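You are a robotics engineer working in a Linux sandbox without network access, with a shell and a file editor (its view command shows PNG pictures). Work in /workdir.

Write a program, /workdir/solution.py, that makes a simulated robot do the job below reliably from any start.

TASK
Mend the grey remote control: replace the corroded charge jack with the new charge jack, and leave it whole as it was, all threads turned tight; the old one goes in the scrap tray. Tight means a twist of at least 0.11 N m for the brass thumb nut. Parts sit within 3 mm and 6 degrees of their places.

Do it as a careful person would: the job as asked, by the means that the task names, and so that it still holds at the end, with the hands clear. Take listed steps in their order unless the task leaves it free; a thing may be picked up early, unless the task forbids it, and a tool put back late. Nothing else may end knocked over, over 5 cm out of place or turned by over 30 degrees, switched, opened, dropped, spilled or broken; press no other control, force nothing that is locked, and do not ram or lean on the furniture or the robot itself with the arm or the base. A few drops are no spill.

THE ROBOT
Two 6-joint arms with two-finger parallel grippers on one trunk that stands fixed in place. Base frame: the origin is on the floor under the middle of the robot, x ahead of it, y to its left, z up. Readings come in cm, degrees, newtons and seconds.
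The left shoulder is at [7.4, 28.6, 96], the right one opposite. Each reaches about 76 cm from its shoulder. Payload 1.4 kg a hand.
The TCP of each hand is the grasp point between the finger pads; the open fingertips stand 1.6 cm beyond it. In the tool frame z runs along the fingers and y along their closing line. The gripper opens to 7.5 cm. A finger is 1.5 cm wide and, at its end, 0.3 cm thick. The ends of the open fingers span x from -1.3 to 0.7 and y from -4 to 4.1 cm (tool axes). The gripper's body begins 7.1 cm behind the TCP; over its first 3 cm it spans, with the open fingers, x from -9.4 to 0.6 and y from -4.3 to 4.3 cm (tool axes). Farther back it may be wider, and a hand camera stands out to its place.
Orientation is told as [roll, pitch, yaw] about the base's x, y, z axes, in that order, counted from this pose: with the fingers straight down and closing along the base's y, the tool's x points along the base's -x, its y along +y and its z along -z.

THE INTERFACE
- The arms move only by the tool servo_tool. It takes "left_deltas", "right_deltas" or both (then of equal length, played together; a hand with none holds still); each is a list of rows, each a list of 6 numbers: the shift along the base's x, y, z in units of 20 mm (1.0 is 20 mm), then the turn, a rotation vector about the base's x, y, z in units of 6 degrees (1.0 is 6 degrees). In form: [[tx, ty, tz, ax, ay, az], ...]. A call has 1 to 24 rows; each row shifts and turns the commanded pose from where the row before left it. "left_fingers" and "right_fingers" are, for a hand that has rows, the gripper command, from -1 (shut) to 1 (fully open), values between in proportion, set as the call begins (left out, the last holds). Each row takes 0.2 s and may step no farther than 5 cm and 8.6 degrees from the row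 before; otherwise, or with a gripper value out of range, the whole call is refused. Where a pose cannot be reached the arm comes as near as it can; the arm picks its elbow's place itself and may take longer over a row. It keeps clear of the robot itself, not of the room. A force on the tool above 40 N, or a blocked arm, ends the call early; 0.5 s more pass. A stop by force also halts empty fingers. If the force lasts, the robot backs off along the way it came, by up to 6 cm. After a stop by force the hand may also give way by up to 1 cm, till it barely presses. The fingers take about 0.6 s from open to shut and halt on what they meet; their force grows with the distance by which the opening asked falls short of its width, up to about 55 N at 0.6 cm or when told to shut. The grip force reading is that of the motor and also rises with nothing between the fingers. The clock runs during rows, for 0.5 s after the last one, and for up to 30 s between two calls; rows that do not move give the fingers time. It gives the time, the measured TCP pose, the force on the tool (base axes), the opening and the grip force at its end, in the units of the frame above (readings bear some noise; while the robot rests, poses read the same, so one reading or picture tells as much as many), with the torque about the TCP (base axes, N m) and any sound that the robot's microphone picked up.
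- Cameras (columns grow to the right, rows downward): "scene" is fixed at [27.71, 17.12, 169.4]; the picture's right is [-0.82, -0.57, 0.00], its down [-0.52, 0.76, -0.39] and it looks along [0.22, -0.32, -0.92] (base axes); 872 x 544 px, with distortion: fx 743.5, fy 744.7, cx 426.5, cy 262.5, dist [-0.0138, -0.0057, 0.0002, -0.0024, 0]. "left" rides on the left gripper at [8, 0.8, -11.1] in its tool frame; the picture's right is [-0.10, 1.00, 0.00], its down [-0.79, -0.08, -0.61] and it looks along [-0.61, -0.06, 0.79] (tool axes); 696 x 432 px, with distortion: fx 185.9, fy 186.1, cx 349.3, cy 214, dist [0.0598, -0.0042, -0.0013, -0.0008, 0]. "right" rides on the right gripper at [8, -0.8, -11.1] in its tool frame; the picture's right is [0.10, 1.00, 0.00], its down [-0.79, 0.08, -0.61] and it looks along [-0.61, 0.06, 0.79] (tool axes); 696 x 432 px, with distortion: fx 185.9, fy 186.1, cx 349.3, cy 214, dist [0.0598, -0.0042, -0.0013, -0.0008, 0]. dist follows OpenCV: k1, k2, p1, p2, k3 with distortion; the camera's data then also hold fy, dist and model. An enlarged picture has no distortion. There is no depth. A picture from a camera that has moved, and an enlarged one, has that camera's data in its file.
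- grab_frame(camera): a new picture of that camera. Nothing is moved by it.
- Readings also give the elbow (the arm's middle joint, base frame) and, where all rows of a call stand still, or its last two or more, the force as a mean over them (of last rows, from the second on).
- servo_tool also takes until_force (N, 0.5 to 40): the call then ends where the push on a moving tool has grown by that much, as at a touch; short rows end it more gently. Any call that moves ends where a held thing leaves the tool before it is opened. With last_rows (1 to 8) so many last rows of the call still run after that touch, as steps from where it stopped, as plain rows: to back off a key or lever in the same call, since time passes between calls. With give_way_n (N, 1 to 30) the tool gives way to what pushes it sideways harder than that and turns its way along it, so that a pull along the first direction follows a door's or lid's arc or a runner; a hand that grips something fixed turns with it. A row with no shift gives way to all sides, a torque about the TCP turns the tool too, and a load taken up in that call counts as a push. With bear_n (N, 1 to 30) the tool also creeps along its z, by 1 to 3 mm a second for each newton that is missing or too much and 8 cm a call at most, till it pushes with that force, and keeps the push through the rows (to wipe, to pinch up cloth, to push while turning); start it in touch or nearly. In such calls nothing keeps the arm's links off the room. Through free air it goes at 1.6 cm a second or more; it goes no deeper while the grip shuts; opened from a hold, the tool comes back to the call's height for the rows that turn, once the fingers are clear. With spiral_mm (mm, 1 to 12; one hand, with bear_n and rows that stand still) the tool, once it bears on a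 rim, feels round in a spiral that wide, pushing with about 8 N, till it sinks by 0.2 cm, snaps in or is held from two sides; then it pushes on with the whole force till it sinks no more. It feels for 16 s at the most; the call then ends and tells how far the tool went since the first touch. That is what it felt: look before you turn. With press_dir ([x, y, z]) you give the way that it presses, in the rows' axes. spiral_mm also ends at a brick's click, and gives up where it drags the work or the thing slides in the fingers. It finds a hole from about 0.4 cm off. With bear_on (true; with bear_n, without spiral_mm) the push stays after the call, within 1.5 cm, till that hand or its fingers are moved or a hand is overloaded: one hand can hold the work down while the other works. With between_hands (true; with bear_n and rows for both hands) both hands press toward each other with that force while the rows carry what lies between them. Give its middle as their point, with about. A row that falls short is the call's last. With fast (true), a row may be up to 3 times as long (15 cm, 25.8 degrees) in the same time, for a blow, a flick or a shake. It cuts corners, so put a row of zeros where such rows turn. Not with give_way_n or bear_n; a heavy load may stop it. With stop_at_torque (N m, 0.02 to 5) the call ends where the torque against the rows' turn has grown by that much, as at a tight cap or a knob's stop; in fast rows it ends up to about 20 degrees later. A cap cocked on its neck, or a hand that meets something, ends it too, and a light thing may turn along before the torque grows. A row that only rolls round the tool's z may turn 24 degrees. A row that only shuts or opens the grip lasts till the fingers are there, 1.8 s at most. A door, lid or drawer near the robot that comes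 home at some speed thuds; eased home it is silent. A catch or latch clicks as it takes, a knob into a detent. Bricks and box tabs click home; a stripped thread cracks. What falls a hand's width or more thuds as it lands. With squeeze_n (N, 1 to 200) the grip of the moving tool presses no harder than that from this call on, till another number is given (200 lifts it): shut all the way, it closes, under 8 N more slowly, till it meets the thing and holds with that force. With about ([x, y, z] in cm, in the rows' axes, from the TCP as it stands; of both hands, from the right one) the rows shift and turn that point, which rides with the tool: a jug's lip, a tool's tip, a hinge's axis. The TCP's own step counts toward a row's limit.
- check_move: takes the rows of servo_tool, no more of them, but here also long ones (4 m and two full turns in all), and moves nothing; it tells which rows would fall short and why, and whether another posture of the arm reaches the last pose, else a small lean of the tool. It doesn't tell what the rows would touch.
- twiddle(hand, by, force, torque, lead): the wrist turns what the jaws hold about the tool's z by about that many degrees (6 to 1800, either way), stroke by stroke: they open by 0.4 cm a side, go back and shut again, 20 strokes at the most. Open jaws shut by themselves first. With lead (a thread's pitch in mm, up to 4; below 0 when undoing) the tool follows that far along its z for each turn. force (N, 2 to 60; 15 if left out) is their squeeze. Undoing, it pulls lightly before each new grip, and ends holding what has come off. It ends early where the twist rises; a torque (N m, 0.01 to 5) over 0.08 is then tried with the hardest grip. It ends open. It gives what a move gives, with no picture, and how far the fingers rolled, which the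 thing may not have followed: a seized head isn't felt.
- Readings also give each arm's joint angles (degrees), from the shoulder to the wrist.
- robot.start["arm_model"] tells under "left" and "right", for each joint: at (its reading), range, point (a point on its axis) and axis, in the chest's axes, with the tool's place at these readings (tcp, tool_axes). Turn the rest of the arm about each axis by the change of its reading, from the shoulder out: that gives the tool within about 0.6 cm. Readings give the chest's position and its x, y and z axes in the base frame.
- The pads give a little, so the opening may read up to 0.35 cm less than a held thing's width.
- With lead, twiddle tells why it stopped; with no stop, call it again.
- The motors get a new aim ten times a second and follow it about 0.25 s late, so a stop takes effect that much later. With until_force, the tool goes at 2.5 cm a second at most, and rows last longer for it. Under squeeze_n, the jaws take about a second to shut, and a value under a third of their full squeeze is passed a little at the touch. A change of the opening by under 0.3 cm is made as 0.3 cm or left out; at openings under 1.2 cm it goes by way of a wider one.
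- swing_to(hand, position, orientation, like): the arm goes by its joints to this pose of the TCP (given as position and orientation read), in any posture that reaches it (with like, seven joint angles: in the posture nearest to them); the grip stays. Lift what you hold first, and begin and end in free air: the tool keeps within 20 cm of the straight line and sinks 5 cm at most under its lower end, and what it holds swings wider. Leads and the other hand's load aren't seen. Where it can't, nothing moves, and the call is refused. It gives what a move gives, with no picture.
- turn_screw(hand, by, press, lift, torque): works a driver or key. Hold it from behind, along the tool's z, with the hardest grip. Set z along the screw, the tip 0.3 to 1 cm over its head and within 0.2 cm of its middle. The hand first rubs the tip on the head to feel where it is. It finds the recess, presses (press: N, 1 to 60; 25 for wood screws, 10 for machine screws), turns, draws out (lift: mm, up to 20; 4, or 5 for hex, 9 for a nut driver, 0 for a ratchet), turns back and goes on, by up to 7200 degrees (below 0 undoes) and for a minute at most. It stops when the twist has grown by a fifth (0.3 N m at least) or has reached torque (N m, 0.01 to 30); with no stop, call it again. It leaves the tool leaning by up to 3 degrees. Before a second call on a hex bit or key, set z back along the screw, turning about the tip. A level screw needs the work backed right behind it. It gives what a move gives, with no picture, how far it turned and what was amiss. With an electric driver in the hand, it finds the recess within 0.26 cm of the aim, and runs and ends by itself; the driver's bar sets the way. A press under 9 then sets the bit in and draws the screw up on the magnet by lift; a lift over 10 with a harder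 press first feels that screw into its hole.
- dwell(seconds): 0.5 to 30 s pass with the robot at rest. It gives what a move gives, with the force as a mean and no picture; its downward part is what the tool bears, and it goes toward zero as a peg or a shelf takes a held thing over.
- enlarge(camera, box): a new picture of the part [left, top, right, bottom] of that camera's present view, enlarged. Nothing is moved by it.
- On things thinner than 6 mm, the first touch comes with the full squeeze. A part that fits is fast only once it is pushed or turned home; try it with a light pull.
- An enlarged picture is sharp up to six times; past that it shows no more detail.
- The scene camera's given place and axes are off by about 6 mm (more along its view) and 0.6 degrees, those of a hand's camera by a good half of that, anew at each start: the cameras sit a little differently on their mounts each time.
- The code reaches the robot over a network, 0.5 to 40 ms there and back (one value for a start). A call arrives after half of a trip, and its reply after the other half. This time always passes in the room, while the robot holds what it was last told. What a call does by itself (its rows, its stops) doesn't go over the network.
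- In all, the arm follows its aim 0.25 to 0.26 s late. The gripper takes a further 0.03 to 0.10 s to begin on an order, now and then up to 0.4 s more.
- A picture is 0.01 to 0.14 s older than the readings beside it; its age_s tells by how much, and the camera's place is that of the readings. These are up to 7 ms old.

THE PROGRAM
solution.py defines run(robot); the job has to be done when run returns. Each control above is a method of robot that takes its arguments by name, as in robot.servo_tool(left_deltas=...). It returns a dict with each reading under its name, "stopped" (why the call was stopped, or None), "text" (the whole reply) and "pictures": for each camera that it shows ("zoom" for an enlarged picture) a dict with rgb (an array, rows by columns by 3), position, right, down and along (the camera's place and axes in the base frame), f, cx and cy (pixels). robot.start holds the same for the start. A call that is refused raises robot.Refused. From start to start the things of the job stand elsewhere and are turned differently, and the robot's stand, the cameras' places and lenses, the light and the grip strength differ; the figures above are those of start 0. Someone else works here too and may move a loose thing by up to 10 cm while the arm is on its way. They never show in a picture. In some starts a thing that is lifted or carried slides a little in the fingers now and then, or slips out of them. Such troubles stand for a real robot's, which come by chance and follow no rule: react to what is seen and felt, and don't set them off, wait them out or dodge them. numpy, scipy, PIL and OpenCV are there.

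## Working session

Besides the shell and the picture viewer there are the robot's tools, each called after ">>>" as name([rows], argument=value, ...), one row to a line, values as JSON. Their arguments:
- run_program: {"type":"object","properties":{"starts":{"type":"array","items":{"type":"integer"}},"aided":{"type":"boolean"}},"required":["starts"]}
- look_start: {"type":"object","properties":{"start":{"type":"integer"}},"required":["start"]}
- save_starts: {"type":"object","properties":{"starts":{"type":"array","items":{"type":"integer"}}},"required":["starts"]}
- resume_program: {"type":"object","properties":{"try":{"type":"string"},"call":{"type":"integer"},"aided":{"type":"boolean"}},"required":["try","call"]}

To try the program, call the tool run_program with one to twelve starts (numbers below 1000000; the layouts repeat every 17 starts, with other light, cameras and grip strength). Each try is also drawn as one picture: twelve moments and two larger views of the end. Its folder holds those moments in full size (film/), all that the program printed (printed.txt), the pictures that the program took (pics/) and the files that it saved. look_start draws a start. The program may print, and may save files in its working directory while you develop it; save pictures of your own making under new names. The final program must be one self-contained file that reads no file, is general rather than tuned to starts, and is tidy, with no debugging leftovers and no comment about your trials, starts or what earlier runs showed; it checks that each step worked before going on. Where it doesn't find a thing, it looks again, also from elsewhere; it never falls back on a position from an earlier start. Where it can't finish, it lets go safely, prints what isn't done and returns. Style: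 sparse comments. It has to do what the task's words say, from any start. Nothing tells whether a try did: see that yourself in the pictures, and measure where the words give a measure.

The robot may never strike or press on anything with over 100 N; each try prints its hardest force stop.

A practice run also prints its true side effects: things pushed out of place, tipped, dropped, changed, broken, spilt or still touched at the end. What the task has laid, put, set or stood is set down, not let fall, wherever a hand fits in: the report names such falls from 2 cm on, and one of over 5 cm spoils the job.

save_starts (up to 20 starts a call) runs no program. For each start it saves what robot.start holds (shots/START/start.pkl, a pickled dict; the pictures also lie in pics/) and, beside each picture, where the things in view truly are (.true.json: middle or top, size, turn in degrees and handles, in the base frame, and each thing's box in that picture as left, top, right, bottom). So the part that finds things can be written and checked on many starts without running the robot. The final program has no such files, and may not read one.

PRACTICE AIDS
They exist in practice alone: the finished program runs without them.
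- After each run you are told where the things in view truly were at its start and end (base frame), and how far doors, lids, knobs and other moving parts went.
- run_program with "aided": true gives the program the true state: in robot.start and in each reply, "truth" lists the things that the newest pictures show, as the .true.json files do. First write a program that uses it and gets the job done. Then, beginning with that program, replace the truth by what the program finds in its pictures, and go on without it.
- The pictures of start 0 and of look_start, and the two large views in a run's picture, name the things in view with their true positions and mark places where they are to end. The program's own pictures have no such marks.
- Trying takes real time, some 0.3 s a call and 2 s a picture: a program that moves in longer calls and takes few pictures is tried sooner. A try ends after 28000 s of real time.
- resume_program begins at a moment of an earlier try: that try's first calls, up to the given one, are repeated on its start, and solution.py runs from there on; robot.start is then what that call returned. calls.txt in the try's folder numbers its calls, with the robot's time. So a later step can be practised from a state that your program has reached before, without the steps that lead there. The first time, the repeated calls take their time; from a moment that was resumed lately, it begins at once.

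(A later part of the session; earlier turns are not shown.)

```bash
cd /workdir; python3 - <<'EOF'
import pickle,numpy as np
V,Fs=pickle.load(open('dev/views2.pkl','rb'))
for k,(kind,v,n,ch) in Fs.items():
    if kind=='rrect': v=[v[0]-v[2]/2,v[0]+v[2]/2,v[1]-v[3]/2,v[1]+v[3]/2,v[5]]
    if kind!='circ': print(k,((np.array(v)-[-.159,-.159,-.245,-.245,7.703])*1.005+[0,0,0,0,7.74]).round(3).tolist())
EOF
mkdir -p src; cat > src/a_geometry.py <<'EOF'
"""Replace the charge jack of the grey remote control.

Lengths are in cm. The work frame has its origin on the mat under the clamp's stud, with y
along the battery pack and z up. The arms' readings are too coarse for the fits, so each hand
camera finds its own pose from the remote's edges and the hands are steered by that.
"""
import itertools

import cv2
import numpy as np
from scipy.ndimage import gaussian_filter1d
from scipy.spatial.transform import Rotation

DEG = np.pi / 180
FINGERS_DOWN = np.diag([-1.0, 1.0, -1.0, 1.0])
inv = np.linalg.inv
norm = np.linalg.norm


class Trouble(Exception):
    pass


# ---------------------------------------------------------------- poses

def pose(shift=(0, 0, 0), turn=(0, 0, 0)):
    T = np.eye(4)
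    T[:3, :3] = cv2.Rodrigues(np.array(turn, float))[0]
    T[:3, 3] = shift
    return T


def frame(place, axes):
    return pose(place, Rotation.from_matrix(np.transpose(axes)).as_rotvec())


def turn_of(T):
    return Rotation.from_matrix(T[:3, :3]).as_rotvec()


def flat(x, y, z=0.0, yaw=0.0):
    return pose((x, y, z), (0, 0, yaw * DEG))


def yaw_of(T):
    return np.arctan2(-T[0, 1], T[1, 1]) / DEG


def hand_at(x, y, z, yaw, pitch=0.0):
    """Tool pose with the fingertips at x, y, z; pitch below 0 leans the wrist toward the camera."""
    return flat(x, y, z, yaw) @ pose(turn=(0, pitch * DEG, 0)) @ FINGERS_DOWN @ pose((0, 0, -1.6))


def raised(T, height):
    return pose((0, 0, height)) @ T


def apply(T, points):
    return np.asarray(points, float) @ T[:3, :3].T + T[:3, 3]


def gap(T, goal):
    """Shift and turn that take T to goal, in the outer frame's axes."""
    return np.r_[goal[:3, 3] - T[:3, 3], turn_of(goal @ inv(T))]


def advanced(T, step):
    moved = pose(turn=step[3:]) @ T
    moved[:3, 3] = T[:3, 3] + step[:3]
    return moved


def spread(shift, degrees):
    return np.r_[np.ones(3) * shift, np.ones(3) * degrees * DEG]


def corners(low, high):
    return np.array(list(itertools.product(*zip(low, high))), float)


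EOF
cat > src/b_models.py <<'EOF'
# ---------------------------------------------------------------- shapes
# An edge sample holds: point, tangent, normal of the face it bounds, normal of a neighbouring
# face that must be turned away for it to show, and the colour mix that rises into the face.

LIGHT, DARK = (0.33, 0.34, 0.33), (-0.33, -0.34, -0.33)
WARM, RED, YELLOW, WHITE = (1, 0, -0.5), (1, -1, 0), (0.5, 0.5, -1), (0, 0, 1)
UP, ANY = (0, 0, 1), (0, 0, 0)


def line(a, b, colour, face=UP, away=ANY, step=0.15, margin=0.1):
    a, b = np.array(a, float), np.array(b, float)
    length = norm(b - a)
    along = (b - a) / length
    places = np.linspace(margin, length - margin, max(2, int((length - 2 * margin) / step)))
    return np.array([[a + s * along, along, face, away, colour] for s in places])


def polygon(points, colour, outline=False, **spacing):
    points = np.array(points, float)
    face = np.cross(points[1] - points[0], points[2] - points[1])
    face /= norm(face)
    return np.concatenate([
        line(a, b, colour, face, np.cross(b - a, face) / norm(b - a) * outline, **spacing)
        for a, b in zip(points, np.roll(points, -1, 0))])


def patch(x0, x1, y0, y1, z, colour, **more):
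    return polygon([(x0, y0, z), (x1, y0, z), (x1, y1, z), (x0, y1, z)], colour, **more)


def block(low, high, colour, **spacing):
    faces = ((1, 5, 7, 3), (0, 2, 6, 4), (0, 1, 3, 2), (4, 6, 7, 5), (0, 4, 5, 1), (2, 3, 7, 6))
    points = corners(low, high)
    return np.concatenate([polygon(points[list(f)], colour, True, **spacing) for f in faces])


def disc(x, y, z, radius, colour, count=20):
    return np.array([[(x + radius * np.cos(a), y + radius * np.sin(a), z), (-np.sin(a), np.cos(a), 0),
                      UP, ANY, colour] for a in np.arange(count) * 2 * np.pi / count])


def carried(T, edges):
    out = edges.copy()
    out[:, :4] = edges[:, :4] @ T[:3, :3].T
    out[:, 0] += T[:3, 3]
    return out


REMOTE_EDGES = np.concatenate([
    patch(-2.37, 12.53, -5.018, 13.369, 6.057, DARK, step=0.3, margin=1.0),
    block((2.31, 1.095, 6.73), (11.65, 7.165, 6.87), WARM, step=0.3, margin=0.05),
    patch(4.082, 6.483, 5.858, 6.765, 6.9, LIGHT),
    patch(4.065, 6.292, 5.262, 5.698, 6.9, LIGHT),
    patch(7.92, 8.477, 8.432, 10.886, 5.47, LIGHT, step=0.2),
    patch(5.139, 5.671, 8.39, 10.743, 5.47, LIGHT, step=0.2),
    patch(7.922, 8.472, -2.639, -0.165, 5.47, LIGHT, step=0.2),
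    patch(5.127, 5.671, -2.691, -0.308, 5.47, LIGHT, step=0.2)])

# One finger's outline as its camera sees it; y is counted from the pad.
FINGER = np.array([(-2.305, 0.025, -0.53), (-0.535, 0, 1.487), (0.503, 0.021, 1.578),
                   (0.6, 0.267, 1.6), (0.608, 0.763, -1.214), (0.65, 1.888, -3.966),
                   (0.7, 3.4, -7.3), (-9.4, 0.1, -7.3)])


def finger_outlines(width):
    return [(FINGER + (0, width / 2, 0)) * (1, side, 1) for side in (1, -1)]


def finger_edges(width):
    plus, minus = finger_outlines(width)
    runs = [*zip(plus[1:6], plus[:5]), *zip(minus[:5], minus[1:6])]
    return np.concatenate([line(a, b, DARK, (0.6, 0, -0.8), step=min(0.12, norm(b - a) / 15),
                                margin=max(0.08, 0.15 * norm(b - a))) for a, b in runs])


EOF
cat > src/c_vision.py <<'EOF'
# ---------------------------------------------------------------- vision

class Shot:
    """A picture; points are given to it in the camera's frame."""

    def __init__(self, picture):
        self.rgb = np.asarray(picture["rgb"], np.float32)
        self.f = picture["f"]
        self.centre = np.array([picture["cx"], picture["cy"]])
        self.k1, self.k2 = picture.get("dist", (0, 0))[:2]
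        self.given = frame(picture["position"], [picture[k] for k in ("right", "down", "along")])
        self.size = np.array(self.rgb.shape[1::-1])
        self.clear = np.ones(self.rgb.shape[:2], np.uint8)

    def pixels(self, points):
        ray = points[..., :2] / np.maximum(points[..., 2:], 0.05)
        r2 = np.minimum((ray ** 2).sum(-1, keepdims=True), 6)
        return self.f * ray * (1 + self.k1 * r2 + self.k2 * r2 ** 2) + self.centre

    def hide(self, points, hull=True, border=2):
        outline = np.clip(self.pixels(points), -9000, 9000).round().astype(np.int32)
        outline = cv2.convexHull(outline) if hull else outline
        cv2.fillPoly(self.clear, [outline], 0)
        cv2.polylines(self.clear, [outline], True, 0, 2 * border)

    def shows(self, uv):
        inside = ((uv > 3) & (uv < self.size - 4)).all(-1)
        at = np.where(inside[..., None], uv, 0).round().astype(int)
        return inside & (self.clear[at[..., 1], at[..., 0]] > 0)

    def visible(self, edges):
        """The samples that should show, with their pixels and inward normals."""
        toward = -edges[:, 0] / norm(edges[:, 0], axis=1, keepdims=True)
        uv = self.pixels(edges[:, 0])
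        keep = ((edges[:, 2] * toward).sum(1) > 0) & ((edges[:, 3] * toward).sum(1) <= 0)
        keep &= self.shows(uv) & (edges[:, 0, 2] > 1)
        along = self.pixels(edges[keep, 0] + 0.01 * edges[keep, 1]) - uv[keep]
        along /= norm(along, axis=1, keepdims=True) + 1e-12
        return keep, uv[keep], along[:, ::-1] * (1, -1)

    def offsets(self, uv, normals, colours, reach):
        """Distance along each normal to the nearest strong edge of the right colour."""
        s = np.arange(-reach - 2, reach + 2.01, 0.5)
        profile = 0
        for aside in (-1, 0, 1):
            start = uv + aside * normals[:, ::-1] * (1, -1)
            at = (start[:, None] + normals[:, None] * s[:, None]).astype(np.float32)
            seen = cv2.remap(self.rgb, at[..., 0], at[..., 1], cv2.INTER_LINEAR,
                             borderMode=cv2.BORDER_REPLICATE)
            profile = profile + np.einsum("nsc,nc->ns", seen, colours) / 3
        slope = 2 * gaussian_filter1d(profile, 1.6, axis=1, order=1, mode="nearest")
        middle = slope[:, 1:-1]
        peak = (middle >= slope[:, :-2]) & (middle > slope[:, 2:]) & (abs(s[1:-1]) <= reach)
        score = np.where(peak, middle, 0) * np.exp(-0.5 * (s[1:-1] / reach) ** 2)
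        rows, k = np.arange(len(uv)), score.argmax(1) + 1
        a, b, c = slope[rows, k - 1], slope[rows, k], slope[rows, k + 1]
        found = score.max(1) > 2.5
        return np.where(found, s[k] + 0.25 * (a - c) / np.minimum(a - 2 * b + c, -1e-6), 0), found

    def best_shift(self, guesses, radius, coarse):
        """Among sets of edge samples, the one and the shift in pixels that match best."""
        small = cv2.GaussianBlur(np.sqrt(self.rgb + 10), (0, 0), 0.9 * coarse)[::coarse, ::coarse]
        r = int(np.ceil(radius / coarse))
        slopes = np.pad(np.array(np.gradient(small, axis=(1, 0))), ((0, 0), (r, r + 1), (r, r + 1), (0, 0)))
        fields, best = {}, (-np.inf, 0, np.zeros(2))
        for index, edges in enumerate(guesses):
            keep, uv, normals = self.visible(edges)
            total = np.zeros((2 * r + 1, 2 * r + 1), np.float32)
            for (u, v), n, colour in zip((uv / coarse).round().astype(int), normals.astype(np.float32),
                                         map(tuple, edges[keep, 4])):
                if colour not in fields:
                    field = slopes @ np.float32(colour)
                    fields[colour] = field / (norm(field, axis=0) + 0.25)
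                window = fields[colour][:, v:v + 2 * r + 1, u:u + 2 * r + 1]
                total += np.maximum(n[0] * window[0] + n[1] * window[1], 0) ** 2
            score = total.max() / (len(uv) + 10)
            if score > best[0]:
                place = np.unravel_index(total.argmax(), total.shape)
                best = (score, index, (np.array(place[::-1]) - r) * float(coarse))
        return best[1:]

    def fit(self, view, edges, doubt, guesses=(np.eye(4),), radius=0, coarse=2):
        """Correct the pose `view` of an edge model; doubt is its uncertainty in its own axes.

        Gives the correction, the share of the visible samples that match, and their number.
        """
        first, shift = guesses[0], None
        reaches = [5, 4, 3, 2, 2, 1.5]
        if radius:
            thinned = edges[::1 + len(edges) // 250]
            index, shift = self.best_shift([carried(view @ g, thinned) for g in guesses], radius, coarse)
            first = guesses[index]
            reaches = [0, 4 * coarse, 3 * coarse, 3 * coarse] + reaches
        D, matched = first, np.zeros(1, bool)
        for reach in reaches:
            T = view @ D
            seen = carried(T, edges)
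            keep, uv, normals = self.visible(seen)
            if keep.sum() < 8:
                return D, 0.0, 0
            if reach:
                offset, found = self.offsets(uv, normals, seen[keep, 4], reach)
                weight = found / (1 + (offset / max(0.6, reach / 3)) ** 2) ** 2
                matched = found & (abs(offset) < 1)
            else:
                offset, weight = normals @ shift, np.ones(len(uv))
            points = seen[keep, 0]
            pull = np.c_[normals, -(normals * points[:, :2]).sum(1) / points[:, 2]]
            pull = (pull * self.f / points[:, 2:]) @ T[:3, :3]
            J = np.c_[pull, np.cross(edges[keep, 0], pull)]
            so_far = inv(first) @ D
            step = np.linalg.solve(J.T @ (J * weight[:, None]) + np.diag(doubt ** -2.0),
                                   J.T @ (weight * offset) - gap(np.eye(4), so_far) / doubt ** 2)
            D = D @ pose(step[:3], step[3:])
        return D, matched.mean(), matched.sum()


EOF
cat > src/d_arm.py <<'EOF'
# ---------------------------------------------------------------- arms

class Chain:
    MOVING = [0, 1, 3, 4, 5, 6]

    def __init__(self, model, chest):
        self.start = np.radians(model["at"])[self.MOVING]
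        self.points = np.array(model["point"])[self.MOVING] + chest
        axes = np.array(model["axis"])[self.MOVING]
        self.axes = axes / norm(axes, axis=1, keepdims=True)
        self.home = frame(np.add(model["tcp"], chest), model["tool_axes"])
        self.low, self.high = np.radians(model["range"])[self.MOVING].T + [[4 * DEG], [-4 * DEG]]
        self.low[2] = 30 * DEG  # the elbow stays well bent

    def forward(self, q):
        """Tool pose and its Jacobian."""
        T, points, axes = np.eye(4), [], []
        for point, axis, angle in zip(self.points, self.axes, q - self.start):
            points.append(apply(T, point))
            axes.append(T[:3, :3] @ axis)
            joint = pose(turn=axis * angle)
            joint[:3, 3] = point - joint[:3, :3] @ point
            T = T @ joint
        T = T @ self.home
        return T, np.c_[np.cross(axes, T[:3, 3] - points), axes].T


def solve(forward, goal, q):
    """Joint angles at which forward gives the goal, or None."""
    for _ in range(30):
        T, J = forward(q)
        error = gap(T, goal)
        if abs(error).max() < 1e-5:
            return q
        step = np.linalg.lstsq(J, error, rcond=None)[0]
        q = q + step * min(1, 0.4 / abs(step).max())
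        q[2] = max(q[2], 20 * DEG)
    return None


class Arm:
    STIFFNESS = np.array([8000, 8000, 8000, 1000, 1000, 1000])  # N cm per radian
    JERK = np.array([0.14, 0.2, 0.3, 0.07, 0.05, 0.1]) * DEG  # scatter of a small move
    SUBSETS = [np.array(s) for s in itertools.product((False, True), repeat=6) if any(s)]

    def __init__(self, robot, name):
        start = robot.start
        self.robot, self.name = robot, name
        self.side = 1 if name == "left" else -1
        self.chain = Chain(start["arm_model"][name], start["chest position"])
        self.q = self.chain.start
        self.note(start)
        self.command = self.read
        self.wide = Shot(start["pictures"][name])
        self.mount = inv(self.read) @ self.wide.given
        self.lag = np.array([[0.6, 1.6, 0.75, 1.05, 1.1, 0.95], [0.6, 2.0, 1.05, 1.05, 1.1, 0.95]]) * DEG
        self.locate(np.eye(4))
        self.load = None

    def note(self, reply):
        get = lambda key: np.array(reply[f"{self.name}_{key}"], float)
        turn = Rotation.from_euler("xyz", get("orientation"), degrees=True).as_rotvec()
        self.read = pose(get("position"), turn) @ FINGERS_DOWN
        told = np.radians(get("joint angles"))[Chain.MOVING]
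        exact = solve(self.chain.forward, self.read, told)
        self.q = told if exact is None else exact
        self.width, self.squeeze = float(get("grip_width")), float(get("grip_force"))
        self.force, self.torque = get("ft_force"), get("wrist_torque")
        self.reply = reply
        return reply

    # Where the tool truly is: the readings, plus joint offsets learnt from pictures.

    def locate(self, work):
        self.to_work = inv(work)
        self.bias = np.zeros(10)
        self.bias_doubt = np.diag(np.r_[np.full(6, 2 * DEG), 2, 2, 0.5, 5 * DEG] ** 2)
        self.trim = np.eye(4)
        self.fixes = 0

    def modelled(self, q, bias):
        T, J = self.chain.forward(q + bias[:6])
        W = pose(bias[6:9], (0, 0, bias[9])) @ self.to_work
        return W @ T, np.r_[W[:3, :3] @ J[:3], W[:3, :3] @ J[3:]]

    def true(self, q):
        T, J = self.modelled(q, self.bias)
        return T @ self.trim, J

    @property
    def tool(self):
        return self.true(self.q)[0]

    @property
    def camera(self):
        return self.tool @ self.mount

    def learn(self, tool):
        before, P = self.bias, self.bias_doubt
        for _ in range(3):
            T = self.modelled(self.q, self.bias)[0]
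            H = np.array([gap(T, self.modelled(self.q, self.bias + d)[0]) for d in 1e-4 * np.eye(10)]).T / 1e-4
            gain = P @ H.T @ inv(H @ P @ H.T + np.diag(spread(0.1, 0.25) ** 2))
            self.bias = before + gain @ (gap(T, tool) + H @ (self.bias - before))
        self.bias_doubt = P - gain @ H @ P + np.diag(np.r_[np.full(6, 0.03 * DEG), np.zeros(4)] ** 2)
        self.trim = inv(self.modelled(self.q, self.bias)[0]) @ tool
        self.fixes += 1

    def zoom(self, points, masked=True):
        """An enlarged picture of these points, given in the tool's frame."""
        uv = np.clip(self.wide.pixels(apply(inv(self.mount), points)), 0, self.wide.size)
        half = np.maximum(np.ptp(uv, axis=0) / 2, self.wide.size / 12)
        middle = np.clip((uv.max(0) + uv.min(0)) / 2, half, self.wide.size - half)
        box = [int(v) for v in (*(middle - half), *(middle + half))]
        shot = Shot(self.robot.enlarge(camera=self.name, box=box)["pictures"]["zoom"])
        if masked:
            self.mask(shot)
        return shot

    def mask(self, shot):
        for outline in finger_outlines(self.width):
            shot.hide(apply(inv(self.mount), outline), hull=False)
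        shot.hide(apply(inv(self.mount), corners((-9.4, -4.6, -13), (0.7, 4.6, -6.6))))

    def fix(self, also=()):
        """Find the tool's true pose from the remote's edges; gives the picture, or None."""
        for wide_search in (self.fixes == 0, True):
            edges = carried(inv(self.tool), REMOTE_EDGES)
            uv = self.wide.pixels(apply(inv(self.mount), edges[:, 0]))
            near = (abs(uv - self.wide.centre + (0, 50)) < (170, 110)).all(1)
            wanted = np.r_[edges[near, 0], corners((-1, -1, 0), (1, 1, 2)), np.reshape(also, (-1, 3))]
            if wide_search:
                wanted = (wanted[:, None] + corners((-3, -3, 0), (3, 3, 0))).reshape(-1, 3)
            shot = self.zoom(wanted)
            if wide_search:
                guesses = [pose((0, 0, z), (0, 0, a * DEG)) for z in (-1.2, 0, 1.2) for a in range(-12, 13, 3)]
                found = shot.fit(inv(self.mount), edges, spread(3, 4), guesses, 0.25 * shot.f, 3)
            else:
                found = shot.fit(inv(self.mount), edges, spread(0.5, 0.5), radius=0.05 * shot.f)
            D, share, count = found
            LOG(self, "fix", gap(np.eye(4), D), share, count, shot)
            if share > 0.5 and count > 70:
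                self.learn(self.tool @ inv(D))
                return shot
        return None

    def find_fingers(self):
        """Correct the camera's place on the hand from where it sees the open fingers."""
        shot = self.zoom(corners((-1, -5.5, -3), (1.5, 5.5, 2.5)), masked=False)
        guesses = [pose(self.mount[:3, 2] * d) for d in np.arange(-1.2, 1.3, 0.3)]
        D, share, _ = shot.fit(inv(self.mount), finger_edges(self.width), spread(1, 0.15), guesses, 0.08 * shot.f)
        LOG(self, "fingers", gap(np.eye(4), D), share, _, shot)
        if share > 0.6:
            self.mount = inv(D) @ self.mount
        return share > 0.6

    # Moving: every joint sticks until its command leads by that joint's lag.

    def posture(self, goal, q=None):
        q = solve(self.true, goal, self.q if q is None else q)
        return q if q is not None and (q >= self.chain.low).all() and (q <= self.chain.high).all() else None

    def send(self, commands, opening=None, **options):
        rows = []
        for q in commands:
            T = self.chain.forward(q)[0]
            step = gap(self.command, T)
            n = int(max(norm(step[:3]) / 4.5, norm(step[3:]) / (8.2 * DEG))) + 1
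            rows += [(step / n / spread(2, 6)).tolist()] * n
            self.command = T
        if opening is not None:
            options[f"{self.name}_fingers"] = float(np.clip(opening / 3.75 - 1, -1, 1))
        rows = rows or [[0.0] * 6]
        for i in range(0, len(rows), 24):
            reply = self.note(self.robot.servo_tool(**{f"{self.name}_deltas": rows[i:i + 24]}, **options))
            if reply["stopped"]:
                raise Trouble(f"{self.name} arm stopped: {reply['stopped']}")

    def lead(self, way):
        """The command's lead for joints going this way (-1 to 1 each)."""
        return (self.lag[0] - self.lag[1]) / 2 + way * self.lag.mean(0)

    def follow(self, path, learn=True, **options):
        """Run through joint postures, then take the strain off the joints."""
        before = self.q
        steps = np.diff([before, *path], axis=0)
        ways = np.clip(steps / (0.02 * DEG), -1, 1)
        commands = [q + self.lead(way) for q, way in zip(path, ways)]
        if len(path) > 1:
            commands.insert(0, before + self.lead(ways[0]))
        self.send(commands + commands[-1:] * 2 + [path[-1] + self.lead(0)], **options)
        if learn:
            for j in np.flatnonzero(abs(ways[-1]) == 1):
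                short = (path[-1][j] - self.q[j]) * ways[-1, j]
                self.lag[int(ways[-1, j] < 0), j] += np.clip(0.5 * short, -0.25 * DEG, 0.25 * DEG)

    def line_to(self, goal, step, q):
        start = self.true(q)[0]
        way = gap(start, goal)
        n = int(max(norm(way[:3]) / step, norm(way[3:]) / (7 * DEG))) + 1
        path = []
        for i in range(1, n + 1):
            q = solve(self.true, advanced(start, way * i / n), q)
            if q is None:
                raise Trouble(f"a place is out of the {self.name} arm's reach")
            path.append(q)
        return path

    def go(self, goal, step=2.0, learn=False, **options):
        self.follow(self.line_to(goal, step, self.q), learn, **options)
        LOG(self, "go", gap(self.tool, goal))

    def miss(self, goal, point):
        return gap(self.tool @ pose(point), goal @ pose(point))

    def nudge(self, goal, slack, point=(0, 0, 1.2), learn=True):
        """One small move toward the goal, by those joints that do more good than harm."""
        T, J = self.true(self.q)
        J[:3] += np.cross(J[3:].T, T[:3, :3] @ point).T
        A, wanted = J / slack[:, None], self.miss(goal, point) / slack
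        options = []
        for moving in self.SUBSETS:
            step = np.zeros(6)
            B = A[:, moving]
            step[moving] = np.linalg.solve(B.T @ B + np.diag((0.03 * norm(B, axis=0)) ** 2), B.T @ wanted)
            scatter = norm(A * moving * (self.JERK + 0.03 * abs(step)))
            options.append((norm(A @ step - wanted) ** 2 + scatter ** 2, step))
        step = min(options, key=lambda option: option[0])[1]
        before = self.q
        self.follow([self.q + step], learn)
        LOG(self, "nudge", self.miss(goal, point), step / DEG, (self.q - before) / DEG)

    def settle(self, goal, slack, point=(0, 0, 1.2), tries=6):
        for _ in range(tries):
            if (abs(self.miss(goal, point)) < slack).all():
                return True
            self.nudge(goal, slack, point)
        return (abs(self.miss(goal, point)) < slack).all()

    def align(self, goal, slack, point=(0, 0, 1.2), looks=5):
        """Settle on the goal until a picture confirms it."""
        for _ in range(looks):
            self.settle(goal, slack, point, 3)
            self.fix()
            if (abs(self.miss(goal, point)) < slack).all():
                return True
        return False

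    def grip(self, opening, **options):
        self.send([], opening, **options)
        LOG(self, "grip", self.width, self.squeeze)


EOF
cat > dev/devtools.py <<'EOF'
# development-only helpers, exec'd after the src files
import pickle, time
np.set_printoptions(precision=2, suppress=True, linewidth=220)
class Counted:
    def __init__(s,robot,n=0): s.r=robot; s.n=n; s.start=robot.start; s.Refused=robot.Refused; s.truth={}; s.see(robot.start)
    def see(s,r):
        for t in r.get('truth') or []:
            if 'centre' in t: s.truth[t['name']]=t
    def __getattr__(s,k):
        f=getattr(s.r,k)
        def g(**kw):
            s.n+=1; r=f(**kw); s.see(r); return r
        return g
def LOG(arm,tag,*a):
    out=[]
    for i,v in enumerate(a):
        if isinstance(v,Shot): continue
        if i==0 and isinstance(v,np.ndarray) and v.shape==(6,): v=v/spread(1,1)
        if isinstance(v,np.ndarray) and v.shape==(4,4): v=np.r_[v[:3,3],Rotation.from_matrix(v[:3,:3]).as_euler('xyz',degrees=True)]
        out.append('['+' '.join('%.2f'%x for x in v.ravel())+']' if isinstance(v,np.ndarray) else '%.2f'%v if isinstance(v,float) else str(v))
    print(getattr(arm.robot,'n',''),arm.name[0],tag,*out,file=LOGF,flush=True)
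LOGF=open('log.txt','a')
def save_state(robot,*arms,**extra):
    d=dict(arms={a.name:{k:(v.__dict__ if k in('chain','wide') else v) for k,v in a.__dict__.items() if k not in('robot','reply','load')} for a in arms},extra=extra)
    pickle.dump(d,open(f'state{robot.n}.pkl','wb')); print('state',robot.n)
def load_state(robot,path):
    d=pickle.load(open(path,'rb')); out=[]
    for n,s in d['arms'].items():
        a=Arm.__new__(Arm); a.__dict__.update(s); a.robot=robot; a.load=None
        for k,c in (('chain',Chain),('wide',Shot)): o=c.__new__(c); o.__dict__.update(s[k]); setattr(a,k,o)
        out.append(a)
    return (*out,d['extra'])
KEPT=[]
def keep(arm,shot,tag=''):
    KEPT.append(dict(n=arm.robot.n,tag=tag,h=arm.name,pic=dict(rgb=shot.rgb.astype(np.uint8),f=shot.f,cx=shot.centre[0],cy=shot.centre[1],free=shot.clear>0),tool=arm.tool,mount=arm.mount,w=arm.width))
    pickle.dump(KEPT,open('kept.pkl','wb'))
def snap(arm,pts,tag=''): keep(arm,arm.zoom(apply(inv(arm.tool),pts)),tag)
def brief(r): return ' | '.join(l for l in r['text'].split('\n') if not any(k in l for k in ('elbow','chest','joint angles','position','orientation')))
EOF
cat > dev/lib.py <<'EOF'
import glob
for _f in sorted(glob.glob('/workdir/src/*.py'))+['/workdir/dev/devtools.py']:
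    exec(compile(open(_f).read(),_f,'exec'))
EOF
cat > solution.py <<'EOF'
import sys; sys.path.insert(0,'/workdir/dev')
from lib import *
def run(robot):
    robot=Counted(robot)
    L,R=Arm(robot,'left'),Arm(robot,'right')
    c=robot.truth['brass thumb nut']['centre']
    for a in (L,R): a.locate(flat(c[0]+.8,c[1]-.7,75.2,3))
    L.go(hand_at(-3,30,20,-90)); R.go(hand_at(0,-17,10,90)); R.find_fingers()
    R.go(hand_at(0,4,16,90)); R.fix()
    R.go(hand_at(0,0,10,90),opening=3.2); R.fix()
    R.align(hand_at(0,0,9.3,90),spread(np.array([.06,.06,.2]),1))
    R.go(hand_at(0,0,7.6,90),.5); R.align(hand_at(0,0,7.6,90),spread(np.array([.05,.05,.1]),1))
    save_state(robot,L,R)
    for i in range(4):
        r=R.note(robot.twiddle(hand='right',by=-360,force=30,lead=-1)); print(brief(r),r['stopped'])
        LOG(R,'tw',R.tool@FINGERS_DOWN); R.fix(); LOG(R,'tw',R.tool@FINGERS_DOWN); print(robot.truth['brass thumb nut'])
        snap(R,corners((-2,-2,7),(2,2,9)))
EOF
```

```text
pcb [2.312, 11.647, 1.096, 7.161, 6.867]
ch [4.082, 6.483, 5.859, 6.765, 6.9]
no [4.065, 6.292, 5.262, 5.698, 6.903]
rim [-2.37, 12.53, -5.018, 13.369, 6.057]
g1 [7.92, 8.477, 8.433, 10.886, 5.464]
g2 [5.139, 5.671, 8.39, 10.743, 5.471]
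g3 [7.922, 8.472, -2.639, -0.165, 5.472]
g4 [5.127, 5.671, -2.692, -0.307, 5.475]
lab [-0.801, 0.804, 8.79, 12.792, 7.74]
rimo [-2.641, 12.821, -5.297, 13.675, 6.009]
pcbf [2.327, 11.659, 1.103, 7.192, 6.885]
tongue [-0.89, 0.888, 2.658, 6.962, 8.033]
base [-0.909, 0.902, -2.793, 1.955, 7.26]
```

>>> run_program(starts=[2], aided=true)

```text
start 2: the program ran to its end; ended at 119 s after 29 calls; force stops 0; side effects: none; picture: runs/011_start2/film.png
truly, at the start (base frame, cm): yellow battery pack middle [36.9, 3.0, 81.5], turned -90.0 degrees; red pack clamp middle [36.9, -3.3, 82.4], turned -90.0 degrees; new charge jack middle [31.3, -0.1, 75.9], turned 54.0 degrees; brass thumb nut middle [36.9, -5.4, 83.2], turned -90.0 degrees; scrap tray top [47.0, 18.3, 75.6], turned -90.0 degrees; grey remote control middle [42.9, -1.2, 79.4], turned -90.0 degrees; scrap tray middle [47.0, 18.3, 76.1], turned -90.0 degrees; repair board middle [42.5, -3.2, 76.2], turned -90.0 degrees; orange t-shirt middle [60.8, -47.6, 77.7], its own corners (two of the hem, then the upper outer ends) [[62.8, -53.1, 74.3], [59.1, -47.7, 74.1], [62.5, -38.3, 74.1], [65.7, -45.5, 74.1]], the middle of its top edge [62.5, -43.7, 79.3], 17% lying open; blue lead middle [57.6, -64.5, 74.3]
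truly, at the end (base frame, cm): yellow battery pack middle [36.9, 3.0, 81.5], turned -90.0 degrees; red pack clamp middle [36.8, -3.3, 82.4], turned -88.0 degrees; new charge jack middle [31.3, -0.1, 75.9], turned 54.0 degrees; brass thumb nut middle [37.0, -5.4, 83.2], turned -39.0 degrees; scrap tray top [47.0, 18.3, 75.6], turned -90.0 degrees; grey remote control middle [43.0, -1.2, 79.4], turned -90.0 degrees; repair board middle [42.5, -3.2, 76.2], turned -90.0 degrees; scrap tray middle [47.0, 18.3, 76.1], turned -90.0 degrees; repair leaflet middle [75.2, -3.9, 87.3], turned -106.0 degrees; red tape gun middle [62.3, 35.9, 76.9], turned 2.0 degrees; brown carton right bottom flap middle [50.2, 54.5, 74.4], turned to -0.0 degrees (shut 90.0, open 0.0); brown carton back bottom flap middle [49.8, 57.5, 75.1], turned to 0.0 degrees (shut 90.0, open 0.0)
truly, parts that move: brown carton right bottom flap turns from 90 (shut) to 0 (open) degrees: -0 at the start, -0 to -0 on the way, -0 at the end; brown carton back bottom flap turns from 90 (shut) to 0 (open) degrees: 0 at the start, 0 to 0 on the way, 0 at the end
state 17
clock: 81.3 | left_ft_force: [-0.8, -1.0, -0.7] | left_wrist_torque: [-0.04, -0.01, -0.04] | left_grip_width: 7.51 | left_grip_force: 0.1 | right_ft_force: [-1.2, 0.2, 3.3] | right_wrist_torque: [0.24, -0.05, 0.0] | right_grip_width: 7.47 | right_grip_force: 0.1 | stopped: the force on the tool changed by as much as was asked; the commanded pose is now the measured one | fingers rolled: -60.0 | strokes: 2 the force on the tool changed by as much as was asked; the commanded pose is now the measured one
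{'name': 'brass thumb nut', 'centre': [37.0, -5.4, 83.2], 'size': [1.8, 1.8, 1.4], 'yaw': -35.0, 'tilt': 0, 'foot_top_z': [82.5, 83.9]}
clock: 114.7 | left_ft_force: [0.0, -0.2, -0.7] | left_mean force: [0.38, -0.24, 0.23] | left_wrist_torque: [0.02, 0.02, 0.01] | left_grip_width: 7.51 | left_grip_force: 0.0 | right_ft_force: [0.0, 0.6, 0.3] | right_mean force: [0.32, 0.64, 0.79] | right_wrist_torque: [-0.04, 0.05, 0.03] | right_grip_width: 0.07 | right_grip_force: 0.0 | fingers rolled: -2.0 | strokes: 2 | stopped: the grip shut on nothing the grip shut on nothing
{'name': 'brass thumb nut', 'centre': [37.0, -5.4, 83.2], 'size': [1.8, 1.8, 1.4], 'yaw': -39.0, 'tilt': 0, 'foot_top_z': [82.5, 83.9]}
clock: 116.9 | left_ft_force: [0.1, -0.2, -0.1] | left_mean force: [0.43, -0.33, 0.32] | left_wrist_torque: [0.03, 0.0, 0.0] | left_grip_width: 7.51 | left_grip_force: 0.1 | right_ft_force: [0.6, 0.3, 0.0] | right_mean force: [0.49, 0.19, 0.9] | right_wrist_torque: [-0.03, 0.01, 0.03] | right_grip_width: 0.07 | right_grip_force: 0.0 | fingers rolled: 0.0 | strokes: 0 | stopped: the jaws are shut, and hold nothing the jaws are shut, and hold nothing
{'name': 'brass thumb nut', 'centre': [37.0, -5.4, 83.2], 'size': [1.8, 1.8, 1.4], 'yaw': -39.0, 'tilt': 0, 'foot_top_z': [82.5, 83.9]}
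clock: 119.1 | left_ft_force: [-0.2, -0.3, -0.7] | left_mean force: [0.26, -0.1, 0.42] | left_wrist_torque: [0.02, 0.0, 0.04] | left_grip_width: 7.51 | left_grip_force: 0.0 | right_ft_force: [1.5, 0.9, 1.4] | right_mean force: [0.37, 0.47, 0.75] | right_wrist_torque: [-0.02, 0.01, -0.02] | right_grip_width: 0.07 | right_grip_force: 0.1 | fingers rolled: 0.0 | strokes: 0 | stopped: the jaws are shut, and hold nothing the jaws are shut, and hold nothing
{'name': 'brass thumb nut', 'centre': [37.0, -5.4, 83.2], 'size': [1.8, 1.8, 1.4], 'yaw': -39.0, 'tilt': 0, 'foot_top_z': [82.5, 83.9]}
```

```bash
cd /workdir; cat $(ls -d runs/* | tail -1)/log.txt
```

```text
1 l go [0.03 0.21 -0.23 0.10 0.50 -0.20]
2 r go [0.40 0.00 0.24 0.20 -0.60 0.20]
3 r fingers [-0.02 -0.22 -0.02 -0.06 -0.00 0.10] 0.84 103
4 r go [0.05 -0.06 0.15 0.10 -0.20 -0.30]
5 r fix [0.11 0.30 -0.24 -2.25 0.91 5.40] 0.95 430
6 r go [-0.01 0.04 0.03 0.50 -0.15 0.00]
7 r fix [-0.05 0.01 0.02 -0.14 -0.16 -0.17] 0.82 248
8 r nudge [-0.00 0.17 0.10 1.16 -0.72 0.18] [0.00 0.92 0.00 -0.51 -0.30 0.00] [-0.09 1.20 -0.09 -0.26 -0.12 -0.08]
9 r nudge [-0.01 0.04 0.13 0.85 -0.72 0.27] [0.00 0.00 0.00 -0.27 -0.38 0.00] [0.02 0.01 -0.02 -0.21 -0.22 0.11]
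10 r fix [0.05 -0.01 0.01 -0.04 0.04 0.10] 0.80 234
11 r go [-0.02 -0.19 -0.02 -0.38 0.13 -0.05]
12 r nudge [0.03 -0.11 -0.04 -0.18 0.03 -0.05] [0.00 0.00 0.00 0.34 0.38 0.00] [0.00 -0.03 0.02 0.22 0.07 0.01]
13 r nudge [0.11 0.05 -0.08 0.22 -0.17 -0.04] [0.00 0.00 0.00 0.11 0.31 0.00] [-0.02 0.04 -0.07 0.45 0.15 -0.01]
14 r nudge [0.08 0.04 -0.08 0.22 -0.07 -0.04] [0.00 0.00 0.00 -0.28 0.11 0.00] [0.01 -0.00 0.00 -0.07 0.07 0.01]
15 r fix [-0.03 0.01 0.01 0.10 -0.12 -0.05] 0.77 203
16 r nudge [0.02 0.02 -0.09 0.24 0.03 0.01] [0.00 0.00 0.00 -0.25 0.00 0.00] [0.02 -0.03 0.03 -0.21 0.07 0.02]
17 r fix [0.01 0.02 -0.02 0.05 0.04 -0.01] 0.78 204
18 r tw [0.21 -0.12 9.51 0.98 1.00 162.11]
19 r fix [0.19 -0.04 0.13 0.03 0.09 -0.39] 0.83 262
19 r tw [0.02 -0.10 9.64 1.01 0.91 161.72]
21 r tw [0.76 0.34 10.31 1.03 1.92 161.88]
22 r fix [0.02 -0.01 -0.07 0.04 -0.03 0.13] 0.79 268
22 r tw [0.75 0.34 10.24 1.07 1.94 162.02]
24 r tw [0.75 0.34 10.24 1.07 1.94 162.02]
25 r fix [0.00 -0.00 -0.00 -0.01 -0.05 -0.00] 0.81 277
25 r tw [0.74 0.34 10.24 1.06 2.00 162.02]
27 r tw [0.74 0.34 10.24 1.06 2.00 162.02]
28 r fix [-0.00 0.00 0.00 0.00 0.01 0.00] 0.80 274
28 r tw [0.75 0.34 10.24 1.06 1.98 162.02]
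```

```bash
cd /workdir && ls && cat src/a_geometry.py src/b_models.py
```

```text
dev
mont.py
pics
runs
shots
solution.py
src
start0
"""Replace the charge jack of the grey remote control.

Lengths are in cm. The work frame has its origin on the mat under the clamp's stud, with y
along the battery pack and z up. The arms' readings are too coarse for the fits, so each hand
camera finds its own pose from the remote's edges and the hands are steered by that.
"""
import itertools

import cv2
import numpy as np
from scipy.ndimage import gaussian_filter1d
from scipy.spatial.transform import Rotation

DEG = np.pi / 180
FINGERS_DOWN = np.diag([-1.0, 1.0, -1.0, 1.0])
inv = np.linalg.inv
norm = np.linalg.norm


class Trouble(Exception):
    pass


# ---------------------------------------------------------------- poses

def pose(shift=(0, 0, 0), turn=(0, 0, 0)):
    T = np.eye(4)
    T[:3, :3] = cv2.Rodrigues(np.array(turn, float))[0]
    T[:3, 3] = shift
    return T


def frame(place, axes):
    return pose(place, Rotation.from_matrix(np.transpose(axes)).as_rotvec())


def turn_of(T):
    return Rotation.from_matrix(T[:3, :3]).as_rotvec()


def flat(x, y, z=0.0, yaw=0.0):
    return pose((x, y, z), (0, 0, yaw * DEG))


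def yaw_of(T):
    return np.arctan2(-T[0, 1], T[1, 1]) / DEG


def hand_at(x, y, z, yaw, pitch=0.0):
    """Tool pose with the fingertips at x, y, z; pitch below 0 leans the wrist toward the camera."""
    return flat(x, y, z, yaw) @ pose(turn=(0, pitch * DEG, 0)) @ FINGERS_DOWN @ pose((0, 0, -1.6))


def raised(T, height):
    return pose((0, 0, height)) @ T


def apply(T, points):
    return np.asarray(points, float) @ T[:3, :3].T + T[:3, 3]


def gap(T, goal):
    """Shift and turn that take T to goal, in the outer frame's axes."""
    return np.r_[goal[:3, 3] - T[:3, 3], turn_of(goal @ inv(T))]


def advanced(T, step):
    moved = pose(turn=step[3:]) @ T
    moved[:3, 3] = T[:3, 3] + step[:3]
    return moved


def spread(shift, degrees):
    return np.r_[np.ones(3) * shift, np.ones(3) * degrees * DEG]


def corners(low, high):
    return np.array(list(itertools.product(*zip(low, high))), float)


# ---------------------------------------------------------------- shapes
# An edge sample holds: point, tangent, normal of the face it bounds, normal of a neighbouring
# face that must be turned away for it to show, and the colour mix that rises into the face.

LIGHT, DARK = (0.33, 0.34, 0.33), (-0.33, -0.34, -0.33)
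WARM, RED, YELLOW, WHITE = (1, 0, -0.5), (1, -1, 0), (0.5, 0.5, -1), (0, 0, 1)
UP, ANY = (0, 0, 1), (0, 0, 0)


def line(a, b, colour, face=UP, away=ANY, step=0.15, margin=0.1):
    a, b = np.array(a, float), np.array(b, float)
    length = norm(b - a)
    along = (b - a) / length
    places = np.linspace(margin, length - margin, max(2, int((length - 2 * margin) / step)))
    return np.array([[a + s * along, along, face, away, colour] for s in places])


def polygon(points, colour, outline=False, **spacing):
    points = np.array(points, float)
    face = np.cross(points[1] - points[0], points[2] - points[1])
    face /= norm(face)
    return np.concatenate([
        line(a, b, colour, face, np.cross(b - a, face) / norm(b - a) * outline, **spacing)
        for a, b in zip(points, np.roll(points, -1, 0))])


def patch(x0, x1, y0, y1, z, colour, **more):
    return polygon([(x0, y0, z), (x1, y0, z), (x1, y1, z), (x0, y1, z)], colour, **more)


def block(low, high, colour, **spacing):
    faces = ((1, 5, 7, 3), (0, 2, 6, 4), (0, 1, 3, 2), (4, 6, 7, 5), (0, 4, 5, 1), (2, 3, 7, 6))
    points = corners(low, high)
    return np.concatenate([polygon(points[list(f)], colour, True, **spacing) for f in faces])


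def disc(x, y, z, radius, colour, count=20):
    return np.array([[(x + radius * np.cos(a), y + radius * np.sin(a), z), (-np.sin(a), np.cos(a), 0),
                      UP, ANY, colour] for a in np.arange(count) * 2 * np.pi / count])


def carried(T, edges):
    out = edges.copy()
    out[:, :4] = edges[:, :4] @ T[:3, :3].T
    out[:, 0] += T[:3, 3]
    return out


REMOTE_EDGES = np.concatenate([
    patch(-2.37, 12.53, -5.018, 13.369, 6.057, DARK, step=0.3, margin=1.0),
    block((2.31, 1.095, 6.73), (11.65, 7.165, 6.87), WARM, step=0.3, margin=0.05),
    patch(4.082, 6.483, 5.858, 6.765, 6.9, LIGHT),
    patch(4.065, 6.292, 5.262, 5.698, 6.9, LIGHT),
    patch(7.92, 8.477, 8.432, 10.886, 5.47, LIGHT, step=0.2),
    patch(5.139, 5.671, 8.39, 10.743, 5.47, LIGHT, step=0.2),
    patch(7.922, 8.472, -2.639, -0.165, 5.47, LIGHT, step=0.2),
    patch(5.127, 5.671, -2.691, -0.308, 5.47, LIGHT, step=0.2)])

# One finger's outline as its camera sees it; y is counted from the pad.
FINGER = np.array([(-2.305, 0.025, -0.53), (-0.535, 0, 1.487), (0.503, 0.021, 1.578),
                   (0.6, 0.267, 1.6), (0.608, 0.763, -1.214), (0.65, 1.888, -3.966),
                   (0.7, 3.4, -7.3), (-9.4, 0.1, -7.3)])


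def finger_outlines(width):
    return [(FINGER + (0, width / 2, 0)) * (1, side, 1) for side in (1, -1)]


def finger_edges(width):
    plus, minus = finger_outlines(width)
    runs = [*zip(plus[1:6], plus[:5]), *zip(minus[:5], minus[1:6])]
    return np.concatenate([line(a, b, DARK, (0.6, 0, -0.8), step=min(0.12, norm(b - a) / 15),
                                margin=max(0.08, 0.15 * norm(b - a))) for a, b in runs])
```

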